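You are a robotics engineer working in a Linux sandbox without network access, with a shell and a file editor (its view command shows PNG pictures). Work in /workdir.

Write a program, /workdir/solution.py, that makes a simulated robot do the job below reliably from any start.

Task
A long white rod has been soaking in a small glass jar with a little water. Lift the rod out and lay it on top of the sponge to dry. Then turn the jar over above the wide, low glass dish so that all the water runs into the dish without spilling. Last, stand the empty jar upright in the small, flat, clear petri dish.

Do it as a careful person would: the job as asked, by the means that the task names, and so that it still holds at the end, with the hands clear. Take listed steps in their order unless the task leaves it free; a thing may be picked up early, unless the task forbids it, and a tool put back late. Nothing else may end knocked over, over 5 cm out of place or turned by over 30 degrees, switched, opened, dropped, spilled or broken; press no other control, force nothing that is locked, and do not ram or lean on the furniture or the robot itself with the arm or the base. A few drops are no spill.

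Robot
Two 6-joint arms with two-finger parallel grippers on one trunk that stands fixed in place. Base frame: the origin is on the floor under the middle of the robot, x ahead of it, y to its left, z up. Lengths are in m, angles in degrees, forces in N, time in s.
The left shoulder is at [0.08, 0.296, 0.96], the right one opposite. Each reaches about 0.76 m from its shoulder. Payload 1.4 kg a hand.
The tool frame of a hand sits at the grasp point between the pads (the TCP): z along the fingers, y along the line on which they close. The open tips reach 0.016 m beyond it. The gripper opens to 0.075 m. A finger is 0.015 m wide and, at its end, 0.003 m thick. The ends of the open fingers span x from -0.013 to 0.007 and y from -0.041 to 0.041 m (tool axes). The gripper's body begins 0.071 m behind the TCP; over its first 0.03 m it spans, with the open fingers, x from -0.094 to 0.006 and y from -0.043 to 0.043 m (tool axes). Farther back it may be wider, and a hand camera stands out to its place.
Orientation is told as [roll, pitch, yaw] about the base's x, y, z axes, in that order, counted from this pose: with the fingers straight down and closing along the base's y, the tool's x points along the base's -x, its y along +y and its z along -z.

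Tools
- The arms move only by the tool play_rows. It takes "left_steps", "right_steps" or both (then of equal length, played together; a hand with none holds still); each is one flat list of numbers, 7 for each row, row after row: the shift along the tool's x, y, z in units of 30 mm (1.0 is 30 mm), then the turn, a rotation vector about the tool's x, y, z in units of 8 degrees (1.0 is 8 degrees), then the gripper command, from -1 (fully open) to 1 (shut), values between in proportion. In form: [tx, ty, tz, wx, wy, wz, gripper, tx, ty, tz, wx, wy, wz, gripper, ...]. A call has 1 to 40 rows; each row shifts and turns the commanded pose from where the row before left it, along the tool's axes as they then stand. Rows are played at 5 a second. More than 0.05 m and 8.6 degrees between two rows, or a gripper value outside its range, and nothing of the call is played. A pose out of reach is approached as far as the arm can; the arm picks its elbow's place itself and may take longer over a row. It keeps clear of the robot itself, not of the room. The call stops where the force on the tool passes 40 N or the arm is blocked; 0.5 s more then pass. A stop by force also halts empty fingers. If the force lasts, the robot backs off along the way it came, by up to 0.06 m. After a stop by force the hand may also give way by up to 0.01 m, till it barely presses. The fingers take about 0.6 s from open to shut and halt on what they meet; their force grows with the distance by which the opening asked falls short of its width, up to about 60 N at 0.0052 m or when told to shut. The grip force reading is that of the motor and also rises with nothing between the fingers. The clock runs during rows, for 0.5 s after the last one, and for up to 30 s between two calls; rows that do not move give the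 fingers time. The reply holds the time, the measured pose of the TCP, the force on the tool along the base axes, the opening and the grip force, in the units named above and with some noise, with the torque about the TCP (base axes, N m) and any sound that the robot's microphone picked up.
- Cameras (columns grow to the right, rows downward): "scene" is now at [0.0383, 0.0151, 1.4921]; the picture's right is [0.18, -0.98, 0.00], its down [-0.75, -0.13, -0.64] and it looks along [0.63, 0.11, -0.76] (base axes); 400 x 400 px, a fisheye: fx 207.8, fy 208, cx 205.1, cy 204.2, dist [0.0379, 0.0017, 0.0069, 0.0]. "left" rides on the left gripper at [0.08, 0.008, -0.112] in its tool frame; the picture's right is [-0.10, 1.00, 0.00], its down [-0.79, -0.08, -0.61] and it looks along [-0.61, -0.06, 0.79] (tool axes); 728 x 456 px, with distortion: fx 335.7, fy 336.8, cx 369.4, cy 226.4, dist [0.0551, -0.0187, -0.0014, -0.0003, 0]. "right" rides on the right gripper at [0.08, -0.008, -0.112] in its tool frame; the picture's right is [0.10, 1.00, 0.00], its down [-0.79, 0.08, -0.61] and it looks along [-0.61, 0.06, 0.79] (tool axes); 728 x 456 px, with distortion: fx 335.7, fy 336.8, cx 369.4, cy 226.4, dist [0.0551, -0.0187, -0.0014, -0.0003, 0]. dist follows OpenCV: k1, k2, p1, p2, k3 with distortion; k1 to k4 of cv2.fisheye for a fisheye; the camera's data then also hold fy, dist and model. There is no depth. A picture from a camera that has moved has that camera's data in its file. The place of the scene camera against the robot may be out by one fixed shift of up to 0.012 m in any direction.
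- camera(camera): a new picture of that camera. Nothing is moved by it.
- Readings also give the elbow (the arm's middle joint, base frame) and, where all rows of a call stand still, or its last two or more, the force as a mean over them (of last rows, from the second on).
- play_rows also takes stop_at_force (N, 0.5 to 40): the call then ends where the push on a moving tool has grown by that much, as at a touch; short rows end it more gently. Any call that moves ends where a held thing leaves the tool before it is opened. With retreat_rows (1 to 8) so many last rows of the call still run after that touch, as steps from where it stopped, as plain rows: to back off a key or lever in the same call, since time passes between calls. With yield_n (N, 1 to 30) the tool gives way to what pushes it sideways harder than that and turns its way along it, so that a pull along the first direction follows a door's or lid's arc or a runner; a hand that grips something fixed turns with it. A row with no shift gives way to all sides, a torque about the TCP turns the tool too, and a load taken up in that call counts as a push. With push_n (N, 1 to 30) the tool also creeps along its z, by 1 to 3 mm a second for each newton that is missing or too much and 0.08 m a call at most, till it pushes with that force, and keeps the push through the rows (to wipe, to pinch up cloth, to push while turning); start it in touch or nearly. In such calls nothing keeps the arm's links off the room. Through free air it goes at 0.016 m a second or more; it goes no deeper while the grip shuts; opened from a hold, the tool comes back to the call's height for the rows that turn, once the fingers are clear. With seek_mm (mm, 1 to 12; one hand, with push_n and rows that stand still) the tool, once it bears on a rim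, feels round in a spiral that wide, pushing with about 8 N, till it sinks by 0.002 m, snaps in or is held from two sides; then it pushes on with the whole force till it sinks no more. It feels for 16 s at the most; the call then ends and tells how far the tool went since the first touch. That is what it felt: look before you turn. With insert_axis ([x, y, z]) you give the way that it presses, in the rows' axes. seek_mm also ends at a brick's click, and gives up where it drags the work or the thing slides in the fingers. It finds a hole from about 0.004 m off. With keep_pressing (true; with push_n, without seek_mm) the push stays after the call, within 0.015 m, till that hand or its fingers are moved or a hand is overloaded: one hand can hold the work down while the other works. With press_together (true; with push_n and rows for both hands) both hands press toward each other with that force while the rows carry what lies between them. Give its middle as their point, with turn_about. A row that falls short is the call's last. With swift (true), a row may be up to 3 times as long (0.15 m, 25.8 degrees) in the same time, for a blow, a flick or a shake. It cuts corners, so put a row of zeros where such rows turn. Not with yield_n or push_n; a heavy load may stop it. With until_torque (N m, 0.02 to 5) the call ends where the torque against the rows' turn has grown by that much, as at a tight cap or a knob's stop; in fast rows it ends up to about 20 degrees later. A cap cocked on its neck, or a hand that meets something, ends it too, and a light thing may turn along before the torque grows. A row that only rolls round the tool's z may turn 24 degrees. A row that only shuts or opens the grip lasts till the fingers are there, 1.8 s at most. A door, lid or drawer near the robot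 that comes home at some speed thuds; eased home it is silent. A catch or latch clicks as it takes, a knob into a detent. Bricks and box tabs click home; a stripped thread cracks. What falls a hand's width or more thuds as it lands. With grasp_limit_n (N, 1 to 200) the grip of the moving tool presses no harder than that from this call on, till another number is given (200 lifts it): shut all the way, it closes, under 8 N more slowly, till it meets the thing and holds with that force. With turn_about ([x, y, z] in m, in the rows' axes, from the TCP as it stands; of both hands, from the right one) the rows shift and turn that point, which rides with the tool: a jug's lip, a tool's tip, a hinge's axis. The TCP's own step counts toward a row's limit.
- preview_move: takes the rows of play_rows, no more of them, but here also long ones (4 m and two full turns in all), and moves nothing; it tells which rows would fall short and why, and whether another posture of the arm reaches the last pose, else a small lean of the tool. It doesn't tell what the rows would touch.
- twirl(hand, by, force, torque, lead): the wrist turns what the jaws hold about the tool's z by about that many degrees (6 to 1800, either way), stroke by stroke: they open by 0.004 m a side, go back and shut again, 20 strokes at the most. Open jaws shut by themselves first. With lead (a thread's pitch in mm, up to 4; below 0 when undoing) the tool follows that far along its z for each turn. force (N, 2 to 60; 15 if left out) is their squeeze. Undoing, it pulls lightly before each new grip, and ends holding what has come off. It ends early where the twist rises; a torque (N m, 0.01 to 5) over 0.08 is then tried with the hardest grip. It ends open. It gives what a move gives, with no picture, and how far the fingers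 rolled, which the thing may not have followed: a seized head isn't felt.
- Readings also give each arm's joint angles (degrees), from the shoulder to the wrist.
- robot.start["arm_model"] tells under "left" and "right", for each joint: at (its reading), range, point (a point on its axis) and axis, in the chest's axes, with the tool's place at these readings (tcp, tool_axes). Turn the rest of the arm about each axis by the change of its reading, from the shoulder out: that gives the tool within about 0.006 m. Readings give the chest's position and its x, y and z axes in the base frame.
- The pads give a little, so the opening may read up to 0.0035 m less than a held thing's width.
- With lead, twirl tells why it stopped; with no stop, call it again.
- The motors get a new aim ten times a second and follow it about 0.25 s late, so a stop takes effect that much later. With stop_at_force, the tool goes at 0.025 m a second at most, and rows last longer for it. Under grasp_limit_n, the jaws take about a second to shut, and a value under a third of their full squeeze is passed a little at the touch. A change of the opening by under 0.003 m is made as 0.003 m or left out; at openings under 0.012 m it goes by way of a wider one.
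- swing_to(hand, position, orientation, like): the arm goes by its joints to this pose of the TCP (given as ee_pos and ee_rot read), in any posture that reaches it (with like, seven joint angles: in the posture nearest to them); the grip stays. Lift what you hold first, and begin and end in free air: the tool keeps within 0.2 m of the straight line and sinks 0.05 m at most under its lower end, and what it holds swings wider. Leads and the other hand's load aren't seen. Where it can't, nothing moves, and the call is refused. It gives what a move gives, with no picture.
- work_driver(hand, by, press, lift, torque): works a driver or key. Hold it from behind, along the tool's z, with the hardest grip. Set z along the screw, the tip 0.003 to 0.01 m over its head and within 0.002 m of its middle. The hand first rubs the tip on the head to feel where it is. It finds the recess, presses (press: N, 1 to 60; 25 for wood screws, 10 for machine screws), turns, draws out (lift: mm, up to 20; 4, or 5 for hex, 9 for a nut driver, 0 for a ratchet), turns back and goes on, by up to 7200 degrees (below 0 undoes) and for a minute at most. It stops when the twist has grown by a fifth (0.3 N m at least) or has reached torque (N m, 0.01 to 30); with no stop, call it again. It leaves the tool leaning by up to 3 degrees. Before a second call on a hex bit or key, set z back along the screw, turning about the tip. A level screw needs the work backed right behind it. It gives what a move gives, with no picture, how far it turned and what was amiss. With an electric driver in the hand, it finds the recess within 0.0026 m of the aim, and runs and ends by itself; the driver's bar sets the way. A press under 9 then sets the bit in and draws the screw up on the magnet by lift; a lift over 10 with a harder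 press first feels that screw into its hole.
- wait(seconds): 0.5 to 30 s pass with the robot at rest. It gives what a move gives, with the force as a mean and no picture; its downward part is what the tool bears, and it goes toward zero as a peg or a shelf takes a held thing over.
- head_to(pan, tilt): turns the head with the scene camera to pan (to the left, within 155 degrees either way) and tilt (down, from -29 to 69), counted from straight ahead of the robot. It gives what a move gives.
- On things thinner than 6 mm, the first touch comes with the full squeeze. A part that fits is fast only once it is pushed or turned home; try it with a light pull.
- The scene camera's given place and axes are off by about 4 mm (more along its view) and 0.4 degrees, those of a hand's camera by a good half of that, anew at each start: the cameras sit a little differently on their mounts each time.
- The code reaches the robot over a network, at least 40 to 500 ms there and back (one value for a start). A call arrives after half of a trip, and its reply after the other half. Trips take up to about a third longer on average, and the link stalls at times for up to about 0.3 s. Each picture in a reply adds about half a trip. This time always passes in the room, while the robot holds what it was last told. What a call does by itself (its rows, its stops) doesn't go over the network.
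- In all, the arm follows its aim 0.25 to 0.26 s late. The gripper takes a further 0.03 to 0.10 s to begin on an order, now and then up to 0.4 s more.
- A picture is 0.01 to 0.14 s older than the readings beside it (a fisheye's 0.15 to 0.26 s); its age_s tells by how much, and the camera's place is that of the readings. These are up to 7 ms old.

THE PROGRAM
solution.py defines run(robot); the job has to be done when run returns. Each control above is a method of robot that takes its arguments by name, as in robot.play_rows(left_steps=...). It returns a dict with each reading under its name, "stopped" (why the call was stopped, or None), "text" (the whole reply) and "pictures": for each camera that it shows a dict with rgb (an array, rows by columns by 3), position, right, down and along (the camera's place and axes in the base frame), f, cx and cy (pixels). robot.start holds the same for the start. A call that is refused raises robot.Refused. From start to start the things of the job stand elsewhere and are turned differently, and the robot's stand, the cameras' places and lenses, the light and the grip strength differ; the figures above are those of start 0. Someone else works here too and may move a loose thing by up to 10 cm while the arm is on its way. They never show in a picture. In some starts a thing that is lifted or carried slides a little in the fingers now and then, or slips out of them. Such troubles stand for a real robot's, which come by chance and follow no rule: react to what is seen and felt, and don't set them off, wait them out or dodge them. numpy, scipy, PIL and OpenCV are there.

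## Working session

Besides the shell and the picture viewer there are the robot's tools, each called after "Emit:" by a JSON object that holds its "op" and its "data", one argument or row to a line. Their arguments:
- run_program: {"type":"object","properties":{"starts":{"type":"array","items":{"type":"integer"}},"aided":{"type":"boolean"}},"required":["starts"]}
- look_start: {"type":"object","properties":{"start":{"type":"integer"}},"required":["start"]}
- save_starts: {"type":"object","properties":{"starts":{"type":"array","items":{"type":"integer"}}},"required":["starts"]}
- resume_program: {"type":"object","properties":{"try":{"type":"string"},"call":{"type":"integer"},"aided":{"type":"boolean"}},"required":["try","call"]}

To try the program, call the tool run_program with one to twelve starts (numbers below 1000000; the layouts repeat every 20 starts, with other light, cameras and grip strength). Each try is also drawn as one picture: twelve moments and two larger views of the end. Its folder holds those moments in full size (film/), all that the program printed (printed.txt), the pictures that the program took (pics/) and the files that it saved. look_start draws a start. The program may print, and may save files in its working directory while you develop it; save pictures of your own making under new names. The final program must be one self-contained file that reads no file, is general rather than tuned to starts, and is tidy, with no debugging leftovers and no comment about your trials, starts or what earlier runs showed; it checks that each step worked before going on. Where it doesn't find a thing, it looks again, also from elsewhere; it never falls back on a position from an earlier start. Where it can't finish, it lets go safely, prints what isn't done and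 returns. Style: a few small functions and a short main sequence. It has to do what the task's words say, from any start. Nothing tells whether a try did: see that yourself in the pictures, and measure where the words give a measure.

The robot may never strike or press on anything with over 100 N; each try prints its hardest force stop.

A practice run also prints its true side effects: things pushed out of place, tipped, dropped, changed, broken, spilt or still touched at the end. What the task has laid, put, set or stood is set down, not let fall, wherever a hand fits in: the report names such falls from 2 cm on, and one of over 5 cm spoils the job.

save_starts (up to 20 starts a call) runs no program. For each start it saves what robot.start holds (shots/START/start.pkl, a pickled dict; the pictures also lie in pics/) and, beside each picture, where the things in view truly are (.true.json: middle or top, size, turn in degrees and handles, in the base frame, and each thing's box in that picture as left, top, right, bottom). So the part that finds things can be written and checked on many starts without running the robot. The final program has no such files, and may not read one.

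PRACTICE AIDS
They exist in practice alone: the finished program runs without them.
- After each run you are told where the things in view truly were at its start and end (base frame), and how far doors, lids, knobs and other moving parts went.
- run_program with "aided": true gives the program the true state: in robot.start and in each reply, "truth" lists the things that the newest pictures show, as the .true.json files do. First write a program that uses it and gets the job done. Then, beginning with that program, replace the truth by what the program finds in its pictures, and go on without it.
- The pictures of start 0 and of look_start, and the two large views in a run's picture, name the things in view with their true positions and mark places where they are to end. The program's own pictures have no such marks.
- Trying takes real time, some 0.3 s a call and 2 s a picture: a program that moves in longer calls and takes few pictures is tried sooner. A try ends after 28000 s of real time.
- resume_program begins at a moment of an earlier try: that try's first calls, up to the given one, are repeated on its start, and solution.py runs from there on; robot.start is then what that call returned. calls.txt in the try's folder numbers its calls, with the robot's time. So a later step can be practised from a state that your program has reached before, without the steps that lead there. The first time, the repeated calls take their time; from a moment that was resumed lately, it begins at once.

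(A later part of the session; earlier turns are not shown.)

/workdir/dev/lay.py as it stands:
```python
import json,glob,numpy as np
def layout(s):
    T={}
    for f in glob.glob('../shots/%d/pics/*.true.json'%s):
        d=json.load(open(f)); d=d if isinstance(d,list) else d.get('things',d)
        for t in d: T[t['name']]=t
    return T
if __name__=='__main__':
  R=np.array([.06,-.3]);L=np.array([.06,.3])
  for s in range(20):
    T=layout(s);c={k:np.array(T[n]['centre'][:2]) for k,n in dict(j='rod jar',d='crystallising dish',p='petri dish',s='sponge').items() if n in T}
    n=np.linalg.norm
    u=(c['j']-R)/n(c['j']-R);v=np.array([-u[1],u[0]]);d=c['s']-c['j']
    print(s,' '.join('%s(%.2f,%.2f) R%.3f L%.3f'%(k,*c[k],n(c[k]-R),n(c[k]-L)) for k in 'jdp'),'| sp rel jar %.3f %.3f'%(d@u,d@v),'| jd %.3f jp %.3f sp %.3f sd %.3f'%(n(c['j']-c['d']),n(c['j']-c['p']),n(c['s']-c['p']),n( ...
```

```bash
cd /workdir; cat runs/029_start0/dbg.txt | cut -c1-170
```

```text
== 1 0.0 
  loc 2 scene sponge JUMP [0.86] [ 0.498 -0.122  1.535] [ 6. -6.]
  loc 2 scene dish JUMP [0.74] [0.512 0.136] [ 6. -8.]
  loc 2 scene jar JUMP [0.67] [ 0.606 -0.057] [ 5. -8.]
== 3 1.2 find>spot
  loc 4 scene sponge OK [0.86, 0.86] [ 0.498 -0.123  1.537] [ 6. -7.]
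  loc 4 scene dish OK [0.73, 0.74] [0.511 0.136] [ 5. -8.]
  loc 4 scene jar OK [0.66, 0.66] [ 0.607 -0.057] [ 6. -8.]
  loc 5 right dish OK [0.71] [0.517 0.144] [11.  0.]
  loc 5 right jar OK [0.63] [ 0.615 -0.05 ] [14. -1.]
  loc 5 right sponge JUMP [0.75, 0.82] [ 0.496 -0.12   1.524] [ 4. -4.]
  loc 7 scene sponge OK [0.8, 0.86] [ 0.496 -0.12   1.529] [ 4. -4.]
  loc 7 scene dish OK [0.72, 0.73] [0.514 0.144] [8. 0.]
  loc 7 scene jar OK [0.64, 0.67] [ 0.612 -0.05 ] [11. -1.]
  loc 8 right dish OK [0.78] [0.514 0.144] [8. 0.]
  loc 8 right jar OK [0.74] [ 0.61  -0.049] [ 9. -0.]
  loc 8 right sponge OK [0.86, 0.86] [ 0.495 -0.119  1.535] [ 3. -3.]
  loc 10 scene sponge OK [0.82, 0.86] [ 0.494 -0.118  1.538] [ 2. -2.]
  loc 10 scene dish OK [0.7, 0.72] [0.51  0.146] [4. 2.]
  loc 10 scene jar OK [0.63, 0.57] [ 0.608 -0.049] [7. 0.]
  loc 11 right sponge -- [0.26] [ 0.494 -0.118  1.538] [ 2. -2.]
  loc 11 right dish OK [0.75] [0.51  0.146] [4. 2.]
  loc 11 right jar OK [0.62] [ 0.605 -0.047] [4. 2.]
  loc 11 right petri dish JUMP [0.55] [ 0.623 -0.19 ] [5. 2.]
  loc 13 scene sponge OK [0.84, 0.85] [ 0.492 -0.116  1.548] [ 0. -0.]
  loc 13 scene dish OK [0.71, 0.72] [0.506 0.148] [-0.  4.]
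  loc 13 scene jar OK [0.65, 0.66] [ 0.604 -0.046] [3. 3.]
  loc 14 right sponge OK [0.87] [ 0.492 -0.116  1.547] [-0. -0.]
  loc 14 right dish -- [0.43] [0.506 0.148] [-0.  4.]
  loc 14 right jar OK [0.56] [ 0.603 -0.046] [2. 3.]
  loc 14 right petri dish OK [0.69, 0.73] [ 0.62 -0.19] [2. 2.]
  loc 16 scene sponge OK [0.7, 0.75] [ 0.491 -0.115  1.551] [-1.  1.]
  loc 16 scene dish OK [0.59, 0.49] [0.505 0.148] [-1.  4.]
  loc 16 scene jar -- [-0.0, 0.29] [ 0.602 -0.046] [1. 3.]
  loc 17 right sponge -- [-0.0] [ 0.491 -0.115  1.551] [-1.  1.]
  loc 17 right jar OK [0.73] [ 0.602 -0.046] [1. 3.]
  loc 17 right petri dish -- [-0.0] [ 0.619 -0.19 ] [1. 2.]
  loc 17 right dish OK [0.75, 0.8] [0.506 0.147] [-0.  3.]
  loc 19 scene sponge OK [0.85, 0.85] [ 0.492 -0.116  1.55 ] [-0.  0.]
  loc 19 scene dish OK [0.72, 0.72] [0.505 0.147] [-1.  3.]
  loc 19 scene jar OK [0.66, 0.68] [ 0.602 -0.047] [1. 2.]
  loc 20 right sponge OK [0.59] [ 0.491 -0.116  1.549] [-1.  0.]
  loc 20 right dish OK [0.76] [0.505 0.147] [-1.  3.]
  loc 20 right petri dish OK [0.83] [ 0.619 -0.191] [1. 1.]
  loc 20 right jar OK [0.58, 0.59] [ 0.602 -0.047] [1. 2.]
== 21 41.9 rod_is_drying>find_rod>spot
  loc 22 scene sponge OK [0.86, 0.86] [ 0.492 -0.116  1.55 ] [-0.  0.]
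  loc 22 scene dish OK [0.71, 0.73] [0.505 0.147] [-1.  3.]
  loc 22 scene jar OK [0.66, 0.68] [ 0.601 -0.047] [0. 2.]
  loc 23 right sponge OK [0.59] [ 0.492 -0.116  1.55 ] [-0.  0.]
  loc 23 right dish OK [0.76] [0.505 0.147] [-1.  3.]
  loc 23 right jar OK [0.57] [ 0.601 -0.047] [0. 2.]
  loc 23 right petri dish OK [0.85] [ 0.619 -0.191] [1. 1.]
  loc 23 right rod in jar JUMP [0.93] [ 0.601 -0.047 -0.809  0.452] 
  loc 25 scene sponge OK [0.85, 0.86] [ 0.492 -0.116  1.55 ] [-0.  0.]
  loc 25 scene dish OK [0.71, 0.72] [0.505 0.147] [-1.  3.]
  loc 25 scene jar OK [0.66, 0.67] [ 0.601 -0.047] [0. 2.]
  loc 26 right sponge OK [0.87] [ 0.492 -0.116  1.55 ] [-0.  0.]
  loc 26 right dish OK [0.78] [0.504 0.147] [-2.  3.]
  loc 26 right jar OK [0.59] [ 0.6   -0.048] [-1.  1.]
  loc 26 right petri dish OK [0.8] [ 0.618 -0.192] [-0.  0.]
  loc 26 right rod in jar OK [0.95, 0.95] [ 0.601 -0.048 -0.801  0.454] 
== 27 53.4 dry_rod>take_rod
  settle 27 0 left [ 0.  -1.6  1. ] q [ 18.  14. 109. -23.   3.  24.]
  loc 28 right sponge -- [-0.0] [ 0.491 -0.116  1.55 ] [-1.  0.]
  loc 28 right dish -- [-0.0] [0.504 0.147] [-2.  3.]
  loc 28 right jar -- [0.38] [ 0.601 -0.048] [-0.  1.]
  loc 28 right petri dish -- [-0.0] [ 0.618 -0.192] [-0.  0.]
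  loc 28 right rod in jar OK [0.69] [ 0.6   -0.048 -0.802  0.454] 
  settle 29 0 left [-0.3 -1.   0.4] q [ 18.  14. 109. -24.   3.  23.]
  settle 29 0 left [-0.3 -1.   0.4] q [ 18.  14. 109. -24.   3.  23.]
  loc 30 right sponge -- [-0.0] [ 0.491 -0.116  1.55 ] [-1.  0.]
  loc 30 right dish -- [-0.0] [0.504 0.147] [-2.  3.]
  loc 30 right jar -- [0.09] [ 0.6   -0.048] [-1.  1.]
  loc 30 right petri dish -- [-0.0] [ 0.618 -0.191] [-0.  1.]
  loc 30 right rod in jar OK [0.72] [ 0.6   -0.048 -0.801  0.454] 
  settle 32 1 left [ 0.1 -1.4 -0.9] q [ 18.  27.  93. -21.   3.  23.]
    ~ 34 rod jar [0.602, -0.051, 0.935] tilt 0
== 35 72.7 dry_rod>take_rod>draw_out
    ~ 35 ring rod [0.601, -0.05, 1.112] tilt 2
== 36 76.6 dry_rod>lay_rod
  loc 36 scene sponge OK [0.86, 0.86] [ 0.491 -0.116  1.549] [-1.  0.]
  loc 36 scene dish OK [0.71, 0.72] [0.504 0.147] [-2.  3.]
  loc 36 scene jar OK [0.73, 0.74] [ 0.6   -0.048] [-2.  3.]
    ~ 37 ring rod [0.45, -0.041, 1.019] tilt 90
  loc 38 right dish -- [-0.0] [0.504 0.147] [-2.  3.]
  loc 38 right jar OK [0.85] [ 0.601 -0.047] [-1.  4.]
  loc 38 right petri dish -- [0.31] [ 0.618 -0.191] [-0.  1.]
  loc 38 right sponge OK [0.64, 0.68] [ 0.491 -0.115  1.551] [-1.  1.]
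    ~ 39 ring rod [0.493, -0.116, 1.015] tilt 91
    ~ 40 ring rod [0.492, -0.117, 0.937] tilt 91
    ~ 41 ring rod [0.492, -0.117, 0.941] tilt 91
  settle 40 1 left [-0.4 -0.8 -0.3] q [ 9. 27. 81. 56. -1. 90.]
  loc 42 right sponge OK [0.76] [ 0.491 -0.115  1.55 ] [-1.  1.]
== 43 93.6 dry_rod>lay_rod>release_rod
    ~ 43 ring rod [0.491, -0.117, 0.924] tilt 91
  settle 43 0 left [ 0.5 -0.3  1. ] q [ 9. 27. 85. 52. -1. 90.]
    ~ 44 ring rod [0.491, -0.117, 0.916] tilt 90
== 47 103.0 rod_is_drying>find_rod>spot
  loc 49 scene sponge OK [0.75, 0.76] [ 0.491 -0.115  1.55 ] [-1.  1.]
  loc 49 scene dish OK [0.72, 0.73] [0.504 0.147] [-2.  3.]
  loc 49 scene jar OK [0.69, 0.7] [ 0.6   -0.047] [-2.  4.]
  loc 50 right sponge OK [0.76] [ 0.491 -0.115  1.55 ] [-1.  1.]
  loc 50 right dish OK [0.75] [0.505 0.148] [-1.  4.]
  loc 50 right jar OK [0.79] [ 0.601 -0.047] [-1.  4.]
  loc 50 right petri dish OK [0.77] [ 0.618 -0.191] [-0.  1.]
  loc 50 right rod on sponge OK [0.83, 0.83] [ 0.491 -0.115 -0.    -0.     1.757] 
== 51 110.2 empty_jar>take_jar>find>spot
  loc 52 scene sponge OK [0.75, 0.76] [ 0.491 -0.115  1.549] [-1.  1.]
  loc 52 scene dish OK [0.72, 0.72] [0.504 0.148] [-2.  4.]
  loc 52 scene jar OK [0.72, 0.72] [ 0.601 -0.047] [-1.  4.]
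  loc 53 right sponge OK [0.51] [ 0.491 -0.115  1.549] [-1.  1.]
  loc 53 right dish OK [0.77] [0.504 0.147] [-2.  3.]
  loc 53 right petri dish OK [0.8] [ 0.618 -0.191] [-0.  1.]
  loc 53 right jar OK [0.6, 0.65] [ 0.6   -0.047] [-2.  4.]
== 54 116.7 empty_jar>take_jar
  settle 54 0 left [ 0.7 -0.6  1.6] q [26. 22. 85. 21. -2.  1.]
  loc 55 right jar OK [0.83] [ 0.601 -0.047] [-1.  4.]
  settle 56 0 left [-0.3  0.3  1.7] q [26. 29. 80. 19. -2.  1.]
  settle 56 0 left [-0.3  0.3  1.7] q [26. 29. 80. 19. -2.  1.]
  loc 57 right jar OK [0.84] [ 0.6   -0.047] [-2.  4.]
  settle 58 1 left [0.  0.7 1.8] q [25. 30. 79. 19. -2.  1.]
  settle 60 0 left [0.5 1.  1.5] q [26. 40. 70. 18. -2.  1.]
  gauge 62 [0.97] None hold [ 3.6  0.1 65.5] pitch 40.0 roll -0.0 jar at [ 0.601 -0.046  0.934] tilt 0.3
    ~ 63 rod jar [0.603, -0.049, 0.936] tilt 0
    ~ 64 rod jar [0.603, -0.049, 0.956] tilt 0
== 65 141.4 empty_jar>pour
    ~ 65 rod jar [0.517, 0.133, 1.071] tilt 10
  loc 66 scene sponge -- [0.06, 0.15] [ 0.491 -0.115  1.548] [-1.  1.]
  loc 66 scene dish OK [0.6, 0.5] [0.504 0.148] [-2.  4.]
  gauge 67 [0.92] None hold [ 3.   0.3 65.3] pitch 38.8 roll -0.1 jar at [0.514 0.136 1.067] tilt 8.8
    ~ 68 rod jar [0.569, 0.128, 1.063] tilt 46
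    ~ 69 rod jar [0.57, 0.126, 1.068] tilt 46
  settle 68 1 left [-1.1  0.2 -5.8] q [ 43.  40.  57.  11.   0. -50.]
    ~ 70 rod jar [0.569, 0.129, 1.067] tilt 97
    ~ 71 rod jar [0.531, 0.141, 1.153] tilt 136
    ~ 73 rod jar [0.527, 0.137, 1.071] tilt 11
== 74 177.6 put_jar_in_petri_dish>stand_jar>find>spot
    ~ 74 rod jar [0.415, -0.234, 1.106] tilt 13
  loc 75 scene sponge OK [0.75, 0.76] [ 0.491 -0.115  1.548] [-1.  1.]
  loc 75 scene dish OK [0.72, 0.73] [0.504 0.148] [-2.  4.]
  loc 76 right sponge OK [0.56] [ 0.491 -0.115  1.548] [-1.  1.]
  loc 76 right dish OK [0.66] [0.504 0.148] [-2.  4.]
  loc 76 right petri dish OK [0.71, 0.71] [ 0.618 -0.191] [-0.  1.]
== 77 182.4 put_jar_in_petri_dish>stand_jar
  gauge 77 [0.88] None hold [ 1.2 -0.5 66.8] pitch 40.5 roll -0.1 jar at [ 0.416 -0.232  1.106] tilt 12.2
    ~ 78 rod jar [0.6, -0.198, 1.012] tilt 0
  settle 78 0 left [-0.5 -2.1  5. ] q [11. 27. 72. 29. -2.  0.]
    ~ 79 rod jar [0.617, -0.194, 0.968] tilt 0
    ~ 80 rod jar [0.616, -0.195, 0.966] tilt 1
  settle 79 2 left [-0.1 -0.8  1.5] q [12. 32. 76. 21. -2.  0.]
  gauge 82 [0.96] None hold [ 3.2  0.6 73.7] pitch 39.7 roll 0.1 jar at [ 0.616 -0.193  0.958] tilt 0.8
  loc 83 right petri dish OK [0.72] [ 0.617 -0.191] [-1.  1.]
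    ~ 84 rod jar [0.62, -0.193, 0.967] tilt 1
  settle 84 0 left [ 0.1 -1.   1.8] q [12. 32. 76. 20. -2.  0.]
  gauge 85 [0.96] None hold [ 3.2  0.5 73.7] pitch 40.0 roll 0.1 jar at [ 0.618 -0.192  0.961] tilt 0.3
  loc 86 right petri dish OK [0.73] [ 0.617 -0.191] [-1.  1.]
    ~ 88 rod jar [0.619, -0.193, 0.963] tilt 0
  settle 87 1 left [-0.7 -0.5  0.1] q [12. 32. 76. 20. -2.  1.]
== 89 202.0 put_jar_in_petri_dish>stand_jar>set_down
    ~ 89 rod jar [0.62, -0.193, 0.952] tilt 0
    ~ 90 rod jar [0.619, -0.193, 0.947] tilt 0
  settle 89 1 left [-0.4 -0.4 -0.4] q [12. 32. 80. 16. -2.  1.]
    ~ 91 rod jar [0.616, -0.194, 0.94] tilt 1
    ~ 92 rod jar [0.614, -0.194, 0.939] tilt 0
== 94 213.8 jar_is_in_petri_dish>find>spot
  loc 95 scene sponge OK [0.75, 0.76] [ 0.491 -0.115  1.548] [-1.  1.]
  loc 95 scene dish OK [0.73, 0.74] [0.504 0.148] [-2.  4.]
  loc 95 scene jar OK [0.57, 0.51] [ 0.609 -0.191] [-5.  3.]
  loc 96 right sponge OK [0.72] [ 0.491 -0.115  1.547] [-1.  1.]
  loc 96 right dish OK [0.65] [0.505 0.147] [-1.  3.]
  loc 96 right petri dish OK [0.62] [ 0.618 -0.192] [-0.  0.]
  loc 96 right jar OK [0.5, 0.54] [ 0.61  -0.192] [-4.  2.]
  loc 98 scene sponge OK [0.75, 0.76] [ 0.491 -0.115  1.55 ] [-1.  1.]
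  loc 98 scene dish OK [0.73, 0.74] [0.504 0.148] [-2.  4.]
  loc 98 scene jar -- [0.45, 0.51] [ 0.61  -0.192] [-4.  2.]
  loc 99 right sponge OK [0.7] [ 0.491 -0.115  1.55 ] [-1.  1.]
  loc 99 right dish OK [0.62] [0.504 0.148] [-2.  4.]
  loc 99 right jar OK [0.5] [ 0.61  -0.193] [-4.  1.]
  loc 99 right petri dish OK [0.68, 0.68] [ 0.618 -0.19 ] [-0.  2.]
== 100 222.3 rod_is_drying>find_rod>spot
  loc 101 scene sponge OK [0.75, 0.77] [ 0.491 -0.115  1.55 ] [-1.  1.]
  loc 101 scene dish OK [0.73, 0.74] [0.504 0.148] [-2.  4.]
  loc 101 scene jar OK [0.48, 0.52] [ 0.61  -0.192] [-4.  2.]
  loc 102 right sponge OK [0.75] [ 0.491 -0.114  1.55 ] [-1.  2.]
  loc 102 right dish OK [0.66] [0.504 0.148] [-2.  4.]
  loc 102 right jar OK [0.6] [ 0.61  -0.192] [-4.  2.]
  loc 102 right petri dish OK [0.67] [ 0.617 -0.19 ] [-1.  2.]
  loc 102 right rod on sponge OK [0.81, 0.83] [ 0.491 -0.115 -0.    -0.     1.757] 
== 103 227.9 park
```

```bash
cd /workdir; grep -v "scene\|-- \[-0.0\]" runs/029_start3/dbg.txt | sed -n '28,90p' | cut -c1-170; ls runs/029_start3/pics | head -80 | tr '\n' ' '
```

```text
  loc 23 right jar OK [0.63] [0.674 0.018] [ 2. -3.]
  loc 23 right petri dish OK [0.68] [ 0.628 -0.18 ] [ 1. -4.]
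  loc 23 right rod in jar OK [0.96, 0.96] [ 0.673  0.018 -0.794  0.461] 
== 24 53.5 dry_rod>take_rod
  settle 24 0 left [-0.6 -2.   2.4] q [ 21.  34.  79. -13.   2.  25.]
  loc 25 right jar -- [0.41] [0.673 0.018] [ 1. -3.]
  loc 25 right rod in jar OK [0.7] [ 0.673  0.018 -0.793  0.461] 
  settle 26 3 left [-0.8  0.2  0.6] q [ 21.  34.  78. -13.   2.  25.]
  settle 29 0 left [-0.8  0.2  0.6] q [ 21.  34.  78. -13.   2.  25.]
  loc 30 right jar -- [0.07] [0.673 0.018] [ 1. -3.]
  loc 30 right rod in jar OK [0.69] [ 0.673  0.018 -0.792  0.461] 
  settle 32 0 left [-0.7  0.1 -1.5] q [21. 51. 52. -4.  2. 25.]
    ~ 33 ring rod [0.685, 0.004, 0.98] tilt 27
    ~ 33 rod jar [0.672, 0.019, 0.935] tilt 0
== 34 79.3 dry_rod>take_rod>draw_out
    ~ 34 ring rod [0.674, 0.02, 1.11] tilt 2
== 35 83.5 dry_rod>lay_rod
    ~ 36 ring rod [0.614, -0.141, 1.024] tilt 91
  loc 37 right dish OK [0.76] [0.66  0.221] [ 2. -2.]
  loc 37 right jar -- [0.38] [0.674 0.018] [ 2. -1.]
  loc 37 right petri dish -- [0.0] [ 0.628 -0.18 ] [ 1. -4.]
  loc 37 right sponge -- [0.48, 0.48] [ 0.585 -0.052 -0.972] [ 1. -4.]
TROUBLE 37 the sponge has moved
    ~ 39 ring rod [0.618, -0.14, 1.017] tilt 91
  loc 40 right dish OK [0.8] [0.66  0.221] [ 2. -2.]
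  loc 40 right jar -- [0.38] [0.674 0.018] [ 2. -1.]
  loc 40 right petri dish -- [-0.01] [ 0.628 -0.18 ] [ 1. -4.]
  loc 40 right sponge -- [0.4, 0.46] [ 0.585 -0.052 -0.972] [ 1. -4.]
TROUBLE 40 the sponge has moved
    ~ 42 ring rod [0.616, -0.138, 1.016] tilt 91
  loc 43 right dish OK [0.83] [0.66  0.221] [ 2. -2.]
  loc 43 right jar -- [0.25] [0.674 0.018] [ 2. -1.]
  loc 43 right petri dish -- [0.0] [ 0.628 -0.18 ] [ 1. -4.]
  loc 43 right sponge -- [0.39, 0.46] [ 0.585 -0.052 -0.972] [ 1. -4.]
TROUBLE 43 the sponge has moved
  loc 46 right dish OK [0.8] [0.66  0.221] [ 2. -2.]
  loc 46 right jar -- [0.29] [0.674 0.018] [ 2. -1.]
  loc 46 right petri dish -- [-0.01] [ 0.628 -0.18 ] [ 1. -4.]
  loc 46 right sponge -- [0.38, 0.38] [ 0.585 -0.052 -0.972] [ 1. -4.]
TROUBLE 46 the sponge has moved
    ~ 48 ring rod [0.614, -0.138, 1.014] tilt 91
  loc 49 right dish OK [0.82] [0.66  0.221] [ 2. -2.]
  loc 49 right jar -- [0.26] [0.674 0.018] [ 2. -1.]
  loc 49 right sponge -- [0.41, 0.4] [ 0.585 -0.052 -0.972] [ 1. -4.]
TROUBLE 49 the sponge has moved
    ~ 51 ring rod [0.614, -0.138, 1.018] tilt 91
  loc 52 right dish OK [0.8] [0.66  0.221] [ 2. -2.]
  loc 52 right jar -- [0.31] [0.674 0.018] [ 2. -1.]
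  loc 52 right petri dish -- [0.0] [ 0.628 -0.18 ] [ 1. -4.]
  loc 52 right sponge -- [0.41, 0.44] [ 0.585 -0.052 -0.972] [ 1. -4.]
TROUBLE 52 the sponge has moved
  loc 55 right dish OK [0.79] [0.66  0.221] [ 2. -2.]
  loc 55 right jar -- [0.25] [0.674 0.018] [ 2. -1.]
  loc 55 right petri dish -- [0.01] [ 0.628 -0.18 ] [ 1. -4.]
  loc 55 right sponge -- [0.41, 0.42] [ 0.585 -0.052 -0.972] [ 1. -4.]
TROUBLE 55 the sponge has moved
  loc 58 right dish OK [0.78] [0.66  0.221] [ 2. -2.]
  loc 58 right jar -- [0.32] [0.674 0.018] [ 2. -1.]
  loc 58 right petri dish -- [-0.01] [ 0.628 -0.18 ] [ 1. -4.]
  loc 58 right sponge -- [0.38, 0.4] [ 0.585 -0.052 -0.972] [ 1. -4.]
TROUBLE 58 the sponge has moved
TROUBLE 58 the sponge has moved
== 59 134.3 let_go
000_left.json 000_left.png 000_right.json 000_right.png 000_scene.json 000_scene.png 002_scene.json 002_scene.png 005_scene.json 005_scene.png 006_right.json 006_right.png 009_scene.json 009_scene.png 010_right.json 010_right.png 013_scene.json 013_scene.png 014_right.json 014_right.png 017_scene.json 017_scene.png 018_right.json 018_right.png 021_scene.json 021_scene.png 022_right.json 022_right.png 025_scene.json 025_scene.png 026_right.json 026_right.png 029_scene.json 029_scene.png 030_right.json 030_right.png 033_right.json 033_right.png 039_right.json 039_right.png 046_scene.json 046_scene.png 049_right.json 049_right.png 050_scene.json 050_scene.png 052_right.json 052_right.png 053_scene.json 053_scene.png 055_right.json 055_right.png 056_scene.json 056_scene.png 058_right.json 058_right.png 059_scene.json 059_scene.png 061_right.json 061_right.png 062_scene.json 062_scene.png 064_right.json 064_right.png 065_scene.json 065_scene.png 067_right.json 067_right.png 068_scene.json 068_scene.png 070_right.json 070_right.png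 
```

View /workdir/runs/029_start3/film.png

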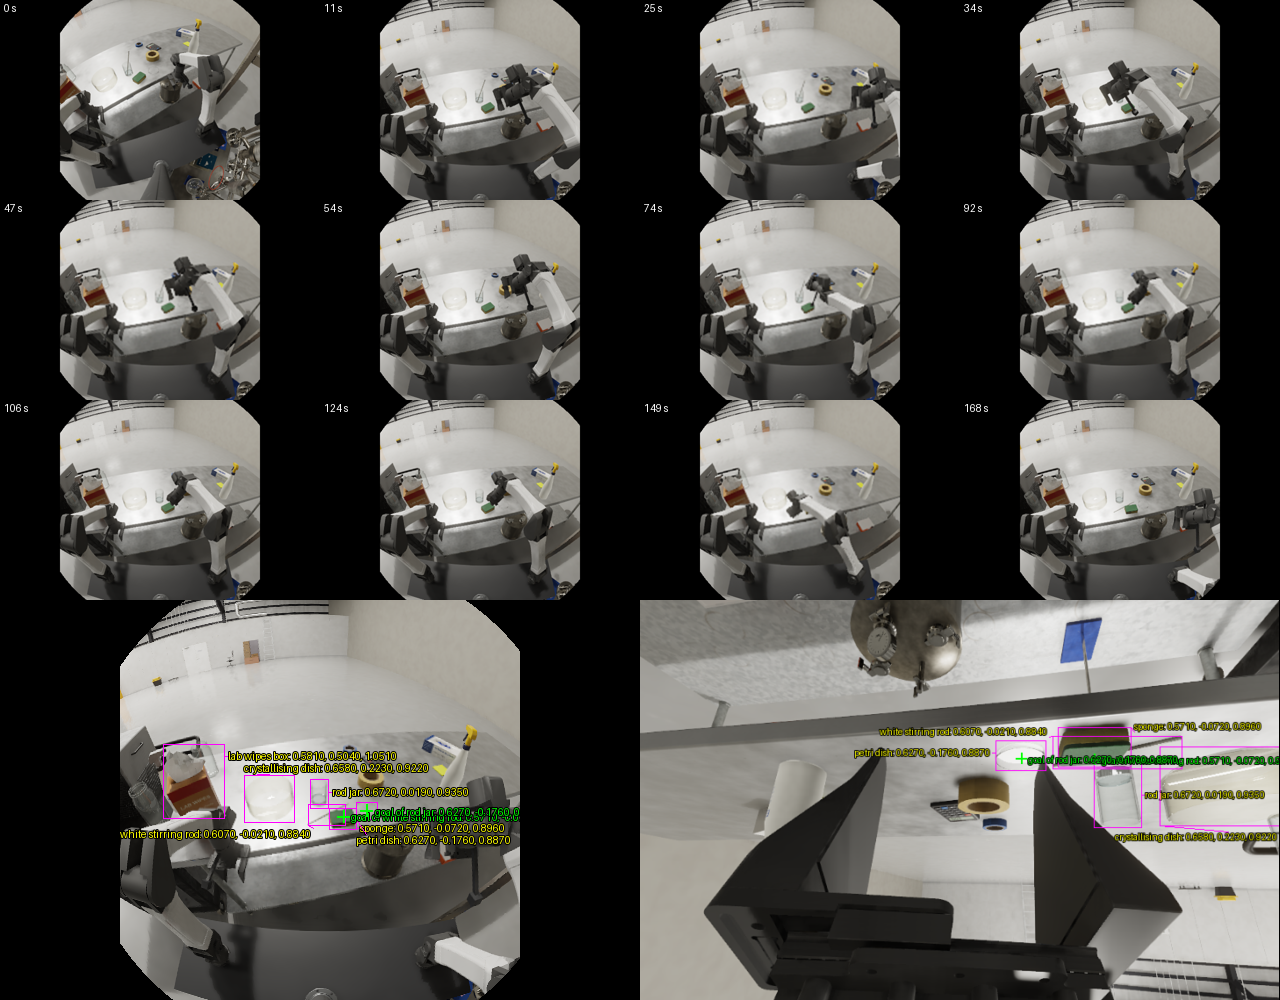

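```bash
cd /workdir/dev; cat ds.py; cat mont.py; python3 mont.py /tmp/a.png 2 ../runs/029_start3/pics/049_right.png ../runs/029_start3/pics/052_right.png $(ls ../runs/029_start0/pics/*right.png | sed -n '11,12p')
```

```text
"""records: one per picture of the logged runs"""
import pickle,glob,re,numpy as np,sol
from sol import *
from lay import layout
NM={'sponge':'sponge','jar':'rod jar','dish':'crystallising dish','petri':'petri dish'}
def records(d):
    st,L=pickle.load(open(d+'/log.pkl','rb')); s=int(d.split('start')[1]); T=layout(s%20)
    q={};gap={}
    def note(r):
        for side in ('left','right'):
            if side+'_ee_pos' in r:
                axes=Rotation.from_euler("xyz",r[side+"_ee_rot"],degrees=True).as_matrix()@FINGERS_DOWN
                q[side]=joints(side,np.array(r[side+"_ee_pos"]),axes);gap[side]=r[side+'_finger_gap']
    note(st)
    for i,e in enumerate(L):
        note(e['reply'])
        if e['name']=='camera':
            c=e['args']['camera']; nxt=L[min(i+1,len(L)-1)]
            yield dict(run=d,n=e['n'],cam=c,pic=e['reply']['pictures'][c],q=q.get(c),gap=dict(gap),stack=e['stack'],mean=e['mean'],cov=e['cov'],mean2=nxt['mean'],cov2=nxt['cov'],T={k:np.array(T[n]['centre'][:2]) for k,n in NM.items()},truth=e['reply'].get('truth'))
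def world(r,after=False):
    w=World();k=len(r['mean']);w.mean[:k]=r['mean2' if after else 'mean'];w.cov[:k,:k]=r['cov2' if after else 'cov'];return w
def draw(v,outline,g,im=None,col=(255,0,0),scale=1):
    im=np.ascontiguousarray(v.lens['rgb'] if im is None else im).copy()
    if im.shape[0]==v.lens['rgb'].shape[0] and scale>1: im=cv2.resize(im,None,fx=scale,fy=scale,interpolation=cv2.INTER_CUBIC)
    for u in v.trace(outline,g[None])[0][0]:
        if np.isfinite(u).all() and abs(u).max()<1e4: cv2.circle(im,(int(round((u[0]+.5)*scale-.5)),int(round((u[1]+.5)*scale-.5))),1,col,-1)
    return im
def up(v,im): return im if v.name=='scene' else im[::-1,::-1]
import sys,numpy as np,glob
from PIL import Image,ImageDraw
def mont(ims,out,cols=2,labels=None):
    h=max(i.shape[0] for i in ims);w=max(i.shape[1] for i in ims)
    rows=-(-len(ims)//cols);M=np.zeros((rows*h,cols*w,3),np.uint8)
    for k,i in enumerate(ims):
        if i.ndim==2:i=np.dstack([i]*3)
        M[k//cols*h:k//cols*h+i.shape[0],k%cols*w:k%cols*w+i.shape[1]]=i[...,:3]
    I=Image.fromarray(M);d=ImageDraw.Draw(I)
    if labels:
        for k,l in enumerate(labels): d.text((k%cols*w+3,k//cols*h+3),l,fill=(255,0,0))
    I.save(out)
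if __name__=='__main__':
    fs=sys.argv[3:]
    ims=[np.array(Image.open(f).convert('RGB')) for f in fs]
    ims=[i[::-1,::-1] if i.shape[1]==728 else i for i in ims]
    mont(ims,sys.argv[1],int(sys.argv[2]),[f.split('/')[-1] for f in fs])
```

View /tmp/a.png

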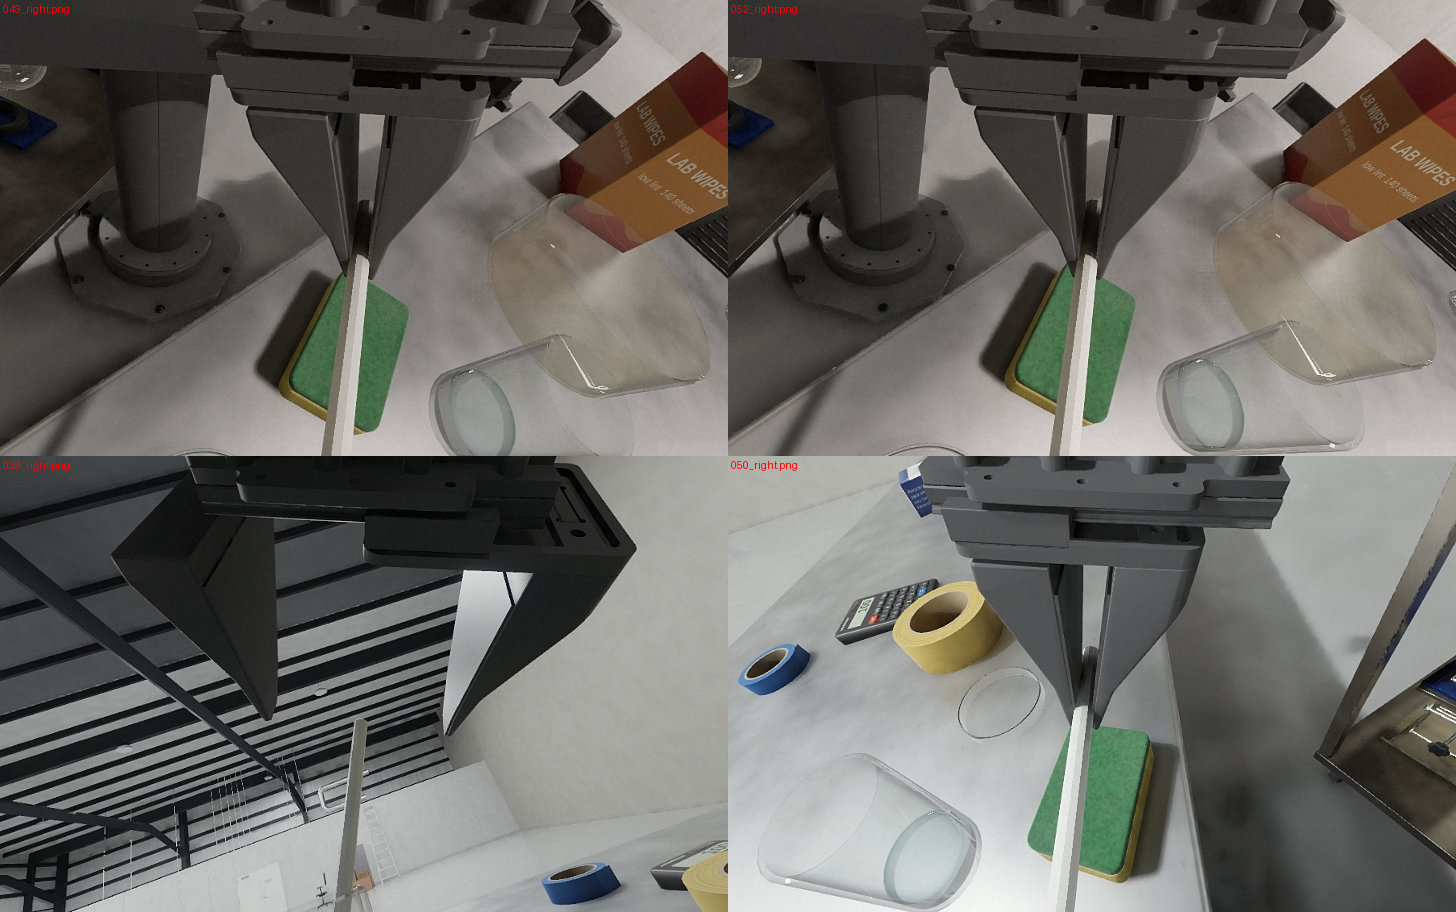

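```bash
cd /workdir; grep -v "loc .* scene\|-- \[-\?0.0\]\|loc .* right \(dish\|sponge\)" runs/029_start2/dbg.txt | sed -n '/^== .*empty_jar>pour/,$p' | cut -c1-150 | head -170
```

```text
== 74 179.5 empty_jar>pour
    ~ 74 rod jar [0.548, 0.099, 1.062] tilt 7
  gauge 76 [0.92] None hold [ 2.1  2.1 63.6] pitch 37.1 roll 0.1 jar at [0.552 0.101 1.058] tilt 6.7
    ~ 77 rod jar [0.626, 0.107, 1.061] tilt 46
    ~ 78 rod jar [0.625, 0.107, 1.071] tilt 47
  settle 77 1 left [-0.  -0.4 -2.9] q [ 39.  57.  27.  25.   2. -52.]
    ~ 79 rod jar [0.649, 0.131, 1.067] tilt 98
    ~ 80 rod jar [0.615, 0.145, 1.153] tilt 137
    ~ 82 rod jar [0.547, 0.099, 1.066] tilt 9
TROUBLE 82 the petri dish can't be reached
== 83 218.9 let_go
    ~ 83 rod jar [0.621, -0.022, 1.007] tilt 2
    ~ 84 rod jar [0.637, -0.014, 0.963] tilt 3
    ~ 85 rod jar [0.637, -0.014, 0.961] tilt 3
  settle 84 1 left [-0.4 -0.6  5.1] q [27. 53. 43. 29. -1. -1.]
== 86 228.9 let_go>set_down
    ~ 86 rod jar [0.64, -0.013, 0.936] tilt 3
    ~ 87 rod jar [0.638, -0.014, 0.936] tilt 2
  settle 86 1 left [ 0.9  0.2 -1.6] q [27. 53. 48. 24. -0. -1.]
    ~ 88 rod jar [0.632, -0.016, 0.935] tilt 0
== 91 242.5 jar_is_in_petri_dish>find>spot
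  loc 93 right petri dish OK [0.49] [ 0.732 -0.109] [ 4. -1.]
  loc 93 right jar -- [0.43, 0.44] [ 0.636 -0.016] [ 4. -0.]
  loc 96 right petri dish OK [0.63] [ 0.732 -0.109] [ 4. -1.]
  loc 96 right jar OK [0.64, 0.65] [ 0.637 -0.017] [ 5. -1.]
  loc 99 right jar OK [0.61] [ 0.637 -0.017] [ 5. -1.]
  loc 99 right petri dish OK [0.6, 0.58] [ 0.732 -0.109] [ 4. -1.]
== 100 260.1 put_jar_in_petri_dish>take_jar>find>spot
  loc 102 right petri dish OK [0.72] [ 0.732 -0.109] [ 4. -1.]
  loc 102 right jar OK [0.63, 0.63] [ 0.638 -0.017] [ 6. -1.]
== 103 267.1 put_jar_in_petri_dish>take_jar
  settle 103 0 left [-0.1 -1.   4.9] q [26. 22. 93. -1.  0. -2.]
  loc 104 right jar OK [0.85] [ 0.638 -0.017] [ 6. -1.]
  settle 105 3 left [-0.6 -0.5 -0.5] q [26. 31. 85. -2.  0. -2.]
  settle 108 0 left [-0.6 -0.5 -0.5] q [26. 31. 85. -2.  0. -2.]
  loc 109 right jar OK [0.72] [ 0.638 -0.017] [ 6. -1.]
  settle 110 0 left [-0.7  0.1 -0.5] q [27. 32. 84. -2.  0. -2.]
  settle 111 0 left [-0.   0.3  0.2] q [27. 42. 70.  1. -0. -1.]
  gauge 113 [0.98] None hold [-0.2 -0.3 93.3] pitch 26.3 roll -0.4 jar at [ 0.642 -0.014  0.935] tilt 1.4
    ~ 114 rod jar [0.634, -0.017, 0.936] tilt 1
    ~ 115 rod jar [0.634, -0.017, 0.955] tilt 0
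== 116 299.4 put_jar_in_petri_dish>stand_jar>find>spot
    ~ 116 rod jar [0.639, -0.02, 0.935] tilt 0
    ! 116 stopped in row 5 (right hand): the held thing left the tool; the commanded pose is now the measured one
TROUBLE 117 the right arm stopped: the jar slipped out
== 118 302.8 jar_is_in_petri_dish>find>spot
  loc 121 right petri dish OK [0.67] [ 0.732 -0.109] [ 4. -1.]
  loc 121 right jar OK [0.5, 0.52] [ 0.644 -0.02 ] [5. 0.]
  loc 124 right jar OK [0.58] [ 0.643 -0.02 ] [4. 0.]
  loc 124 right petri dish OK [0.61, 0.6] [ 0.732 -0.109] [ 4. -1.]
== 125 316.2 put_jar_in_petri_dish>take_jar>find>spot
  loc 127 right petri dish OK [0.7] [ 0.732 -0.109] [ 4. -1.]
  loc 127 right jar OK [0.56, 0.58] [ 0.644 -0.02 ] [5. 0.]
== 128 322.7 put_jar_in_petri_dish>take_jar
  settle 128 0 left [ 0.7 -0.4  0.9] q [28. 23. 93. -1. -6.  2.]
  loc 129 right jar OK [0.73] [ 0.644 -0.02 ] [5. 0.]
  settle 130 0 left [-0.1  1.1  0.2] q [28. 32. 83. -0. -7.  2.]
  settle 130 0 left [-0.1  1.1  0.2] q [28. 32. 83. -0. -7.  2.]
  loc 131 right jar OK [0.85] [ 0.644 -0.02 ] [5. 0.]
  settle 132 1 left [0.2 0.8 1.7] q [27. 33. 81. -0. -6.  1.]
  settle 134 0 left [-0.2  0.2  1.4] q [27. 43. 68.  2. -6.  1.]
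    ~ 135 rod jar [0.64, -0.022, 0.935] tilt 0
  gauge 136 [0.98] None hold [ 3.6  2.2 93.3] pitch 24.8 roll 0.1 jar at [ 0.645 -0.021  0.937] tilt 0.1
    ~ 137 rod jar [0.641, -0.022, 0.937] tilt 1
    ~ 138 rod jar [0.64, -0.023, 0.953] tilt 0
== 139 351.6 put_jar_in_petri_dish>stand_jar>find>spot
    ~ 139 rod jar [0.5, -0.175, 1.081] tilt 26
  loc 141 right petri dish OK [0.65, 0.63] [ 0.732 -0.109] [ 4. -1.]
== 142 355.8 put_jar_in_petri_dish>stand_jar
  gauge 142 [0.97] None hold [-0.9  0.5 93.4] pitch 26.5 roll -0.2 jar at [ 0.509 -0.171  1.082] tilt 24.1
    ~ 143 rod jar [0.695, -0.124, 0.95] tilt 7
    ~ 144 rod jar [0.7, -0.123, 0.95] tilt 6
    ~ 144 tri dish [0.73, -0.108, 0.887] tilt 0
    ~ 147 rod jar [0.703, -0.123, 0.95] tilt 5
    ~ 147 tri dish [0.733, -0.107, 0.887] tilt 0
  settle 143 4 left [11.1  1.8 23.5] q [16. 63. 23. 34. -0. -2.]
    ~ 148 rod jar [0.732, -0.113, 0.949] tilt 2
    ~ 148 tri dish [0.767, -0.096, 0.887] tilt 1
  settle 148 4 left [22.   6.5 63.4] q [16. 65. 25. 24. -0. -2.]
  gauge 153 [0.97] None hold [-1.7  0.2 93.4] pitch 26.2 roll 0.0 jar at [ 0.74  -0.107  0.954] tilt 1.5
  loc 154 right petri dish -- [0.34] [ 0.732 -0.109] [-35. -13.]
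TROUBLE 154 the petri dish has moved
== 155 385.6 put_jar_in_petri_dish>stand_jar>find>spot
    ~ 155 ring rod [0.579, -0.155, 0.916] tilt 90
    ~ 155 sponge [0.569, -0.158, 0.896] tilt None
    ~ 155 rod jar [0.492, -0.182, 1.044] tilt 29
    ~ 155 tri dish [0.686, -0.126, 0.887] tilt 0
  loc 157 right petri dish JUMP [-0.1, 0.67] [ 0.689 -0.132] [ 3. -6.]
    ~ 158 rod jar [0.425, -0.268, 1.066] tilt 30
  loc 160 right petri dish OK [0.51, 0.5] [ 0.688 -0.132] [ 2. -6.]
== 161 400.2 put_jar_in_petri_dish>stand_jar
  gauge 161 [0.88] None hold [-3.7  0.8 93.2] pitch 30.4 roll 0.3 jar at [ 0.433 -0.272  1.069] tilt 28.6
    ~ 162 ring rod [0.584, -0.154, 0.916] tilt 90
    ~ 162 rod jar [0.651, -0.141, 0.953] tilt 4
    ~ 163 rod jar [0.655, -0.138, 0.957] tilt 3
    ~ 164 rod jar [0.66, -0.137, 0.973] tilt 1
    ~ 165 rod jar [0.661, -0.135, 0.982] tilt 1
  settle 162 3 left [-0.3  0.4 -6.2] q [16. 43. 52. 25. -0. -1.]
    ~ 166 rod jar [0.676, -0.13, 0.949] tilt 1
    ~ 168 rod jar [0.681, -0.129, 0.95] tilt 2
    ~ 168 tri dish [0.692, -0.124, 0.887] tilt 0
    ~ 169 rod jar [0.679, -0.129, 0.95] tilt 2
    ~ 169 tri dish [0.69, -0.125, 0.887] tilt 0
    ~ 170 tri dish [0.688, -0.125, 0.887] tilt 0
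  settle 166 4 left [-0.2 -0.2  2.8] q [16. 47. 54. 19. -0. -1.]
  gauge 171 [0.98] None hold [-2.2 -0.1 93.3] pitch 31.4 roll 0.1 jar at [ 0.687 -0.131  0.966] tilt 1.3
  loc 172 right petri dish OK [0.6] [ 0.689 -0.131] [ 1. -6.]
    ~ 173 rod jar [0.681, -0.129, 0.949] tilt 1
    ~ 173 tri dish [0.691, -0.125, 0.887] tilt 0
    ~ 174 rod jar [0.683, -0.129, 0.95] tilt 1
    ~ 176 rod jar [0.68, -0.13, 0.949] tilt 1
  settle 173 4 left [-1.1 -0.8 -3.7] q [16. 48. 51. 21. -0. -1.]
  gauge 178 [0.99] None hold [-2.   0.1 93.3] pitch 31.7 roll 0.1 jar at [ 0.687 -0.132  0.955] tilt 0.4
  loc 179 right petri dish OK [0.68] [ 0.689 -0.131] [-2. -6.]
    ~ 180 tri dish [0.689, -0.125, 0.887] tilt 0
    ~ 181 rod jar [0.682, -0.131, 0.951] tilt 1
  settle 180 1 left [-0.8  0.1 -0.3] q [16. 48. 51. 21. -1. -1.]
== 182 442.9 put_jar_in_petri_dish>stand_jar>set_down
    ~ 182 rod jar [0.687, -0.129, 0.942] tilt 2
    ~ 182 tri dish [0.694, -0.124, 0.887] tilt 0
    ~ 184 rod jar [0.685, -0.13, 0.942] tilt 2
    ~ 184 tri dish [0.692, -0.125, 0.887] tilt 0
    ~ 186 tri dish [0.69, -0.125, 0.887] tilt 0
  settle 182 4 left [0.4 0.7 4.9] q [16. 48. 55. 16. -1. -1.]
    ~ 187 rod jar [0.682, -0.131, 0.941] tilt 1
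    ~ 187 tri dish [0.688, -0.126, 0.887] tilt 0
    ~ 188 rod jar [0.683, -0.13, 0.939] tilt 0
== 190 462.0 jar_is_in_petri_dish>find>spot
  loc 192 right petri dish OK [0.56] [ 0.69  -0.132] [ 2. -6.]
  loc 192 right jar OK [0.51, 0.52] [ 0.692 -0.132] [ 9. -2.]
  loc 195 right jar OK [0.55] [ 0.692 -0.132] [ 9. -2.]
  loc 195 right petri dish OK [0.6, 0.59] [ 0.691 -0.13 ] [ 3. -4.]
== 196 471.8 rod_is_drying>find_rod>spot
  loc 198 right jar OK [0.58] [ 0.693 -0.131] [10. -1.]
  loc 198 right petri dish OK [0.56] [ 0.691 -0.13 ] [ 3. -4.]
  loc 198 right rod on sponge JUMP [0.45, 0.83] [ 0.574 -0.159  0.009  0.001 -1.213] 
  loc 201 right jar OK [0.55] [ 0.693 -0.131] [10. -1.]
  loc 201 right petri dish OK [0.41] [ 0.692 -0.13 ] [ 4. -4.]
  loc 201 right rod on sponge OK [0.83, 0.84] [ 0.574 -0.159  0.009  0.001 -1.212] 
== 202 486.7 park
```

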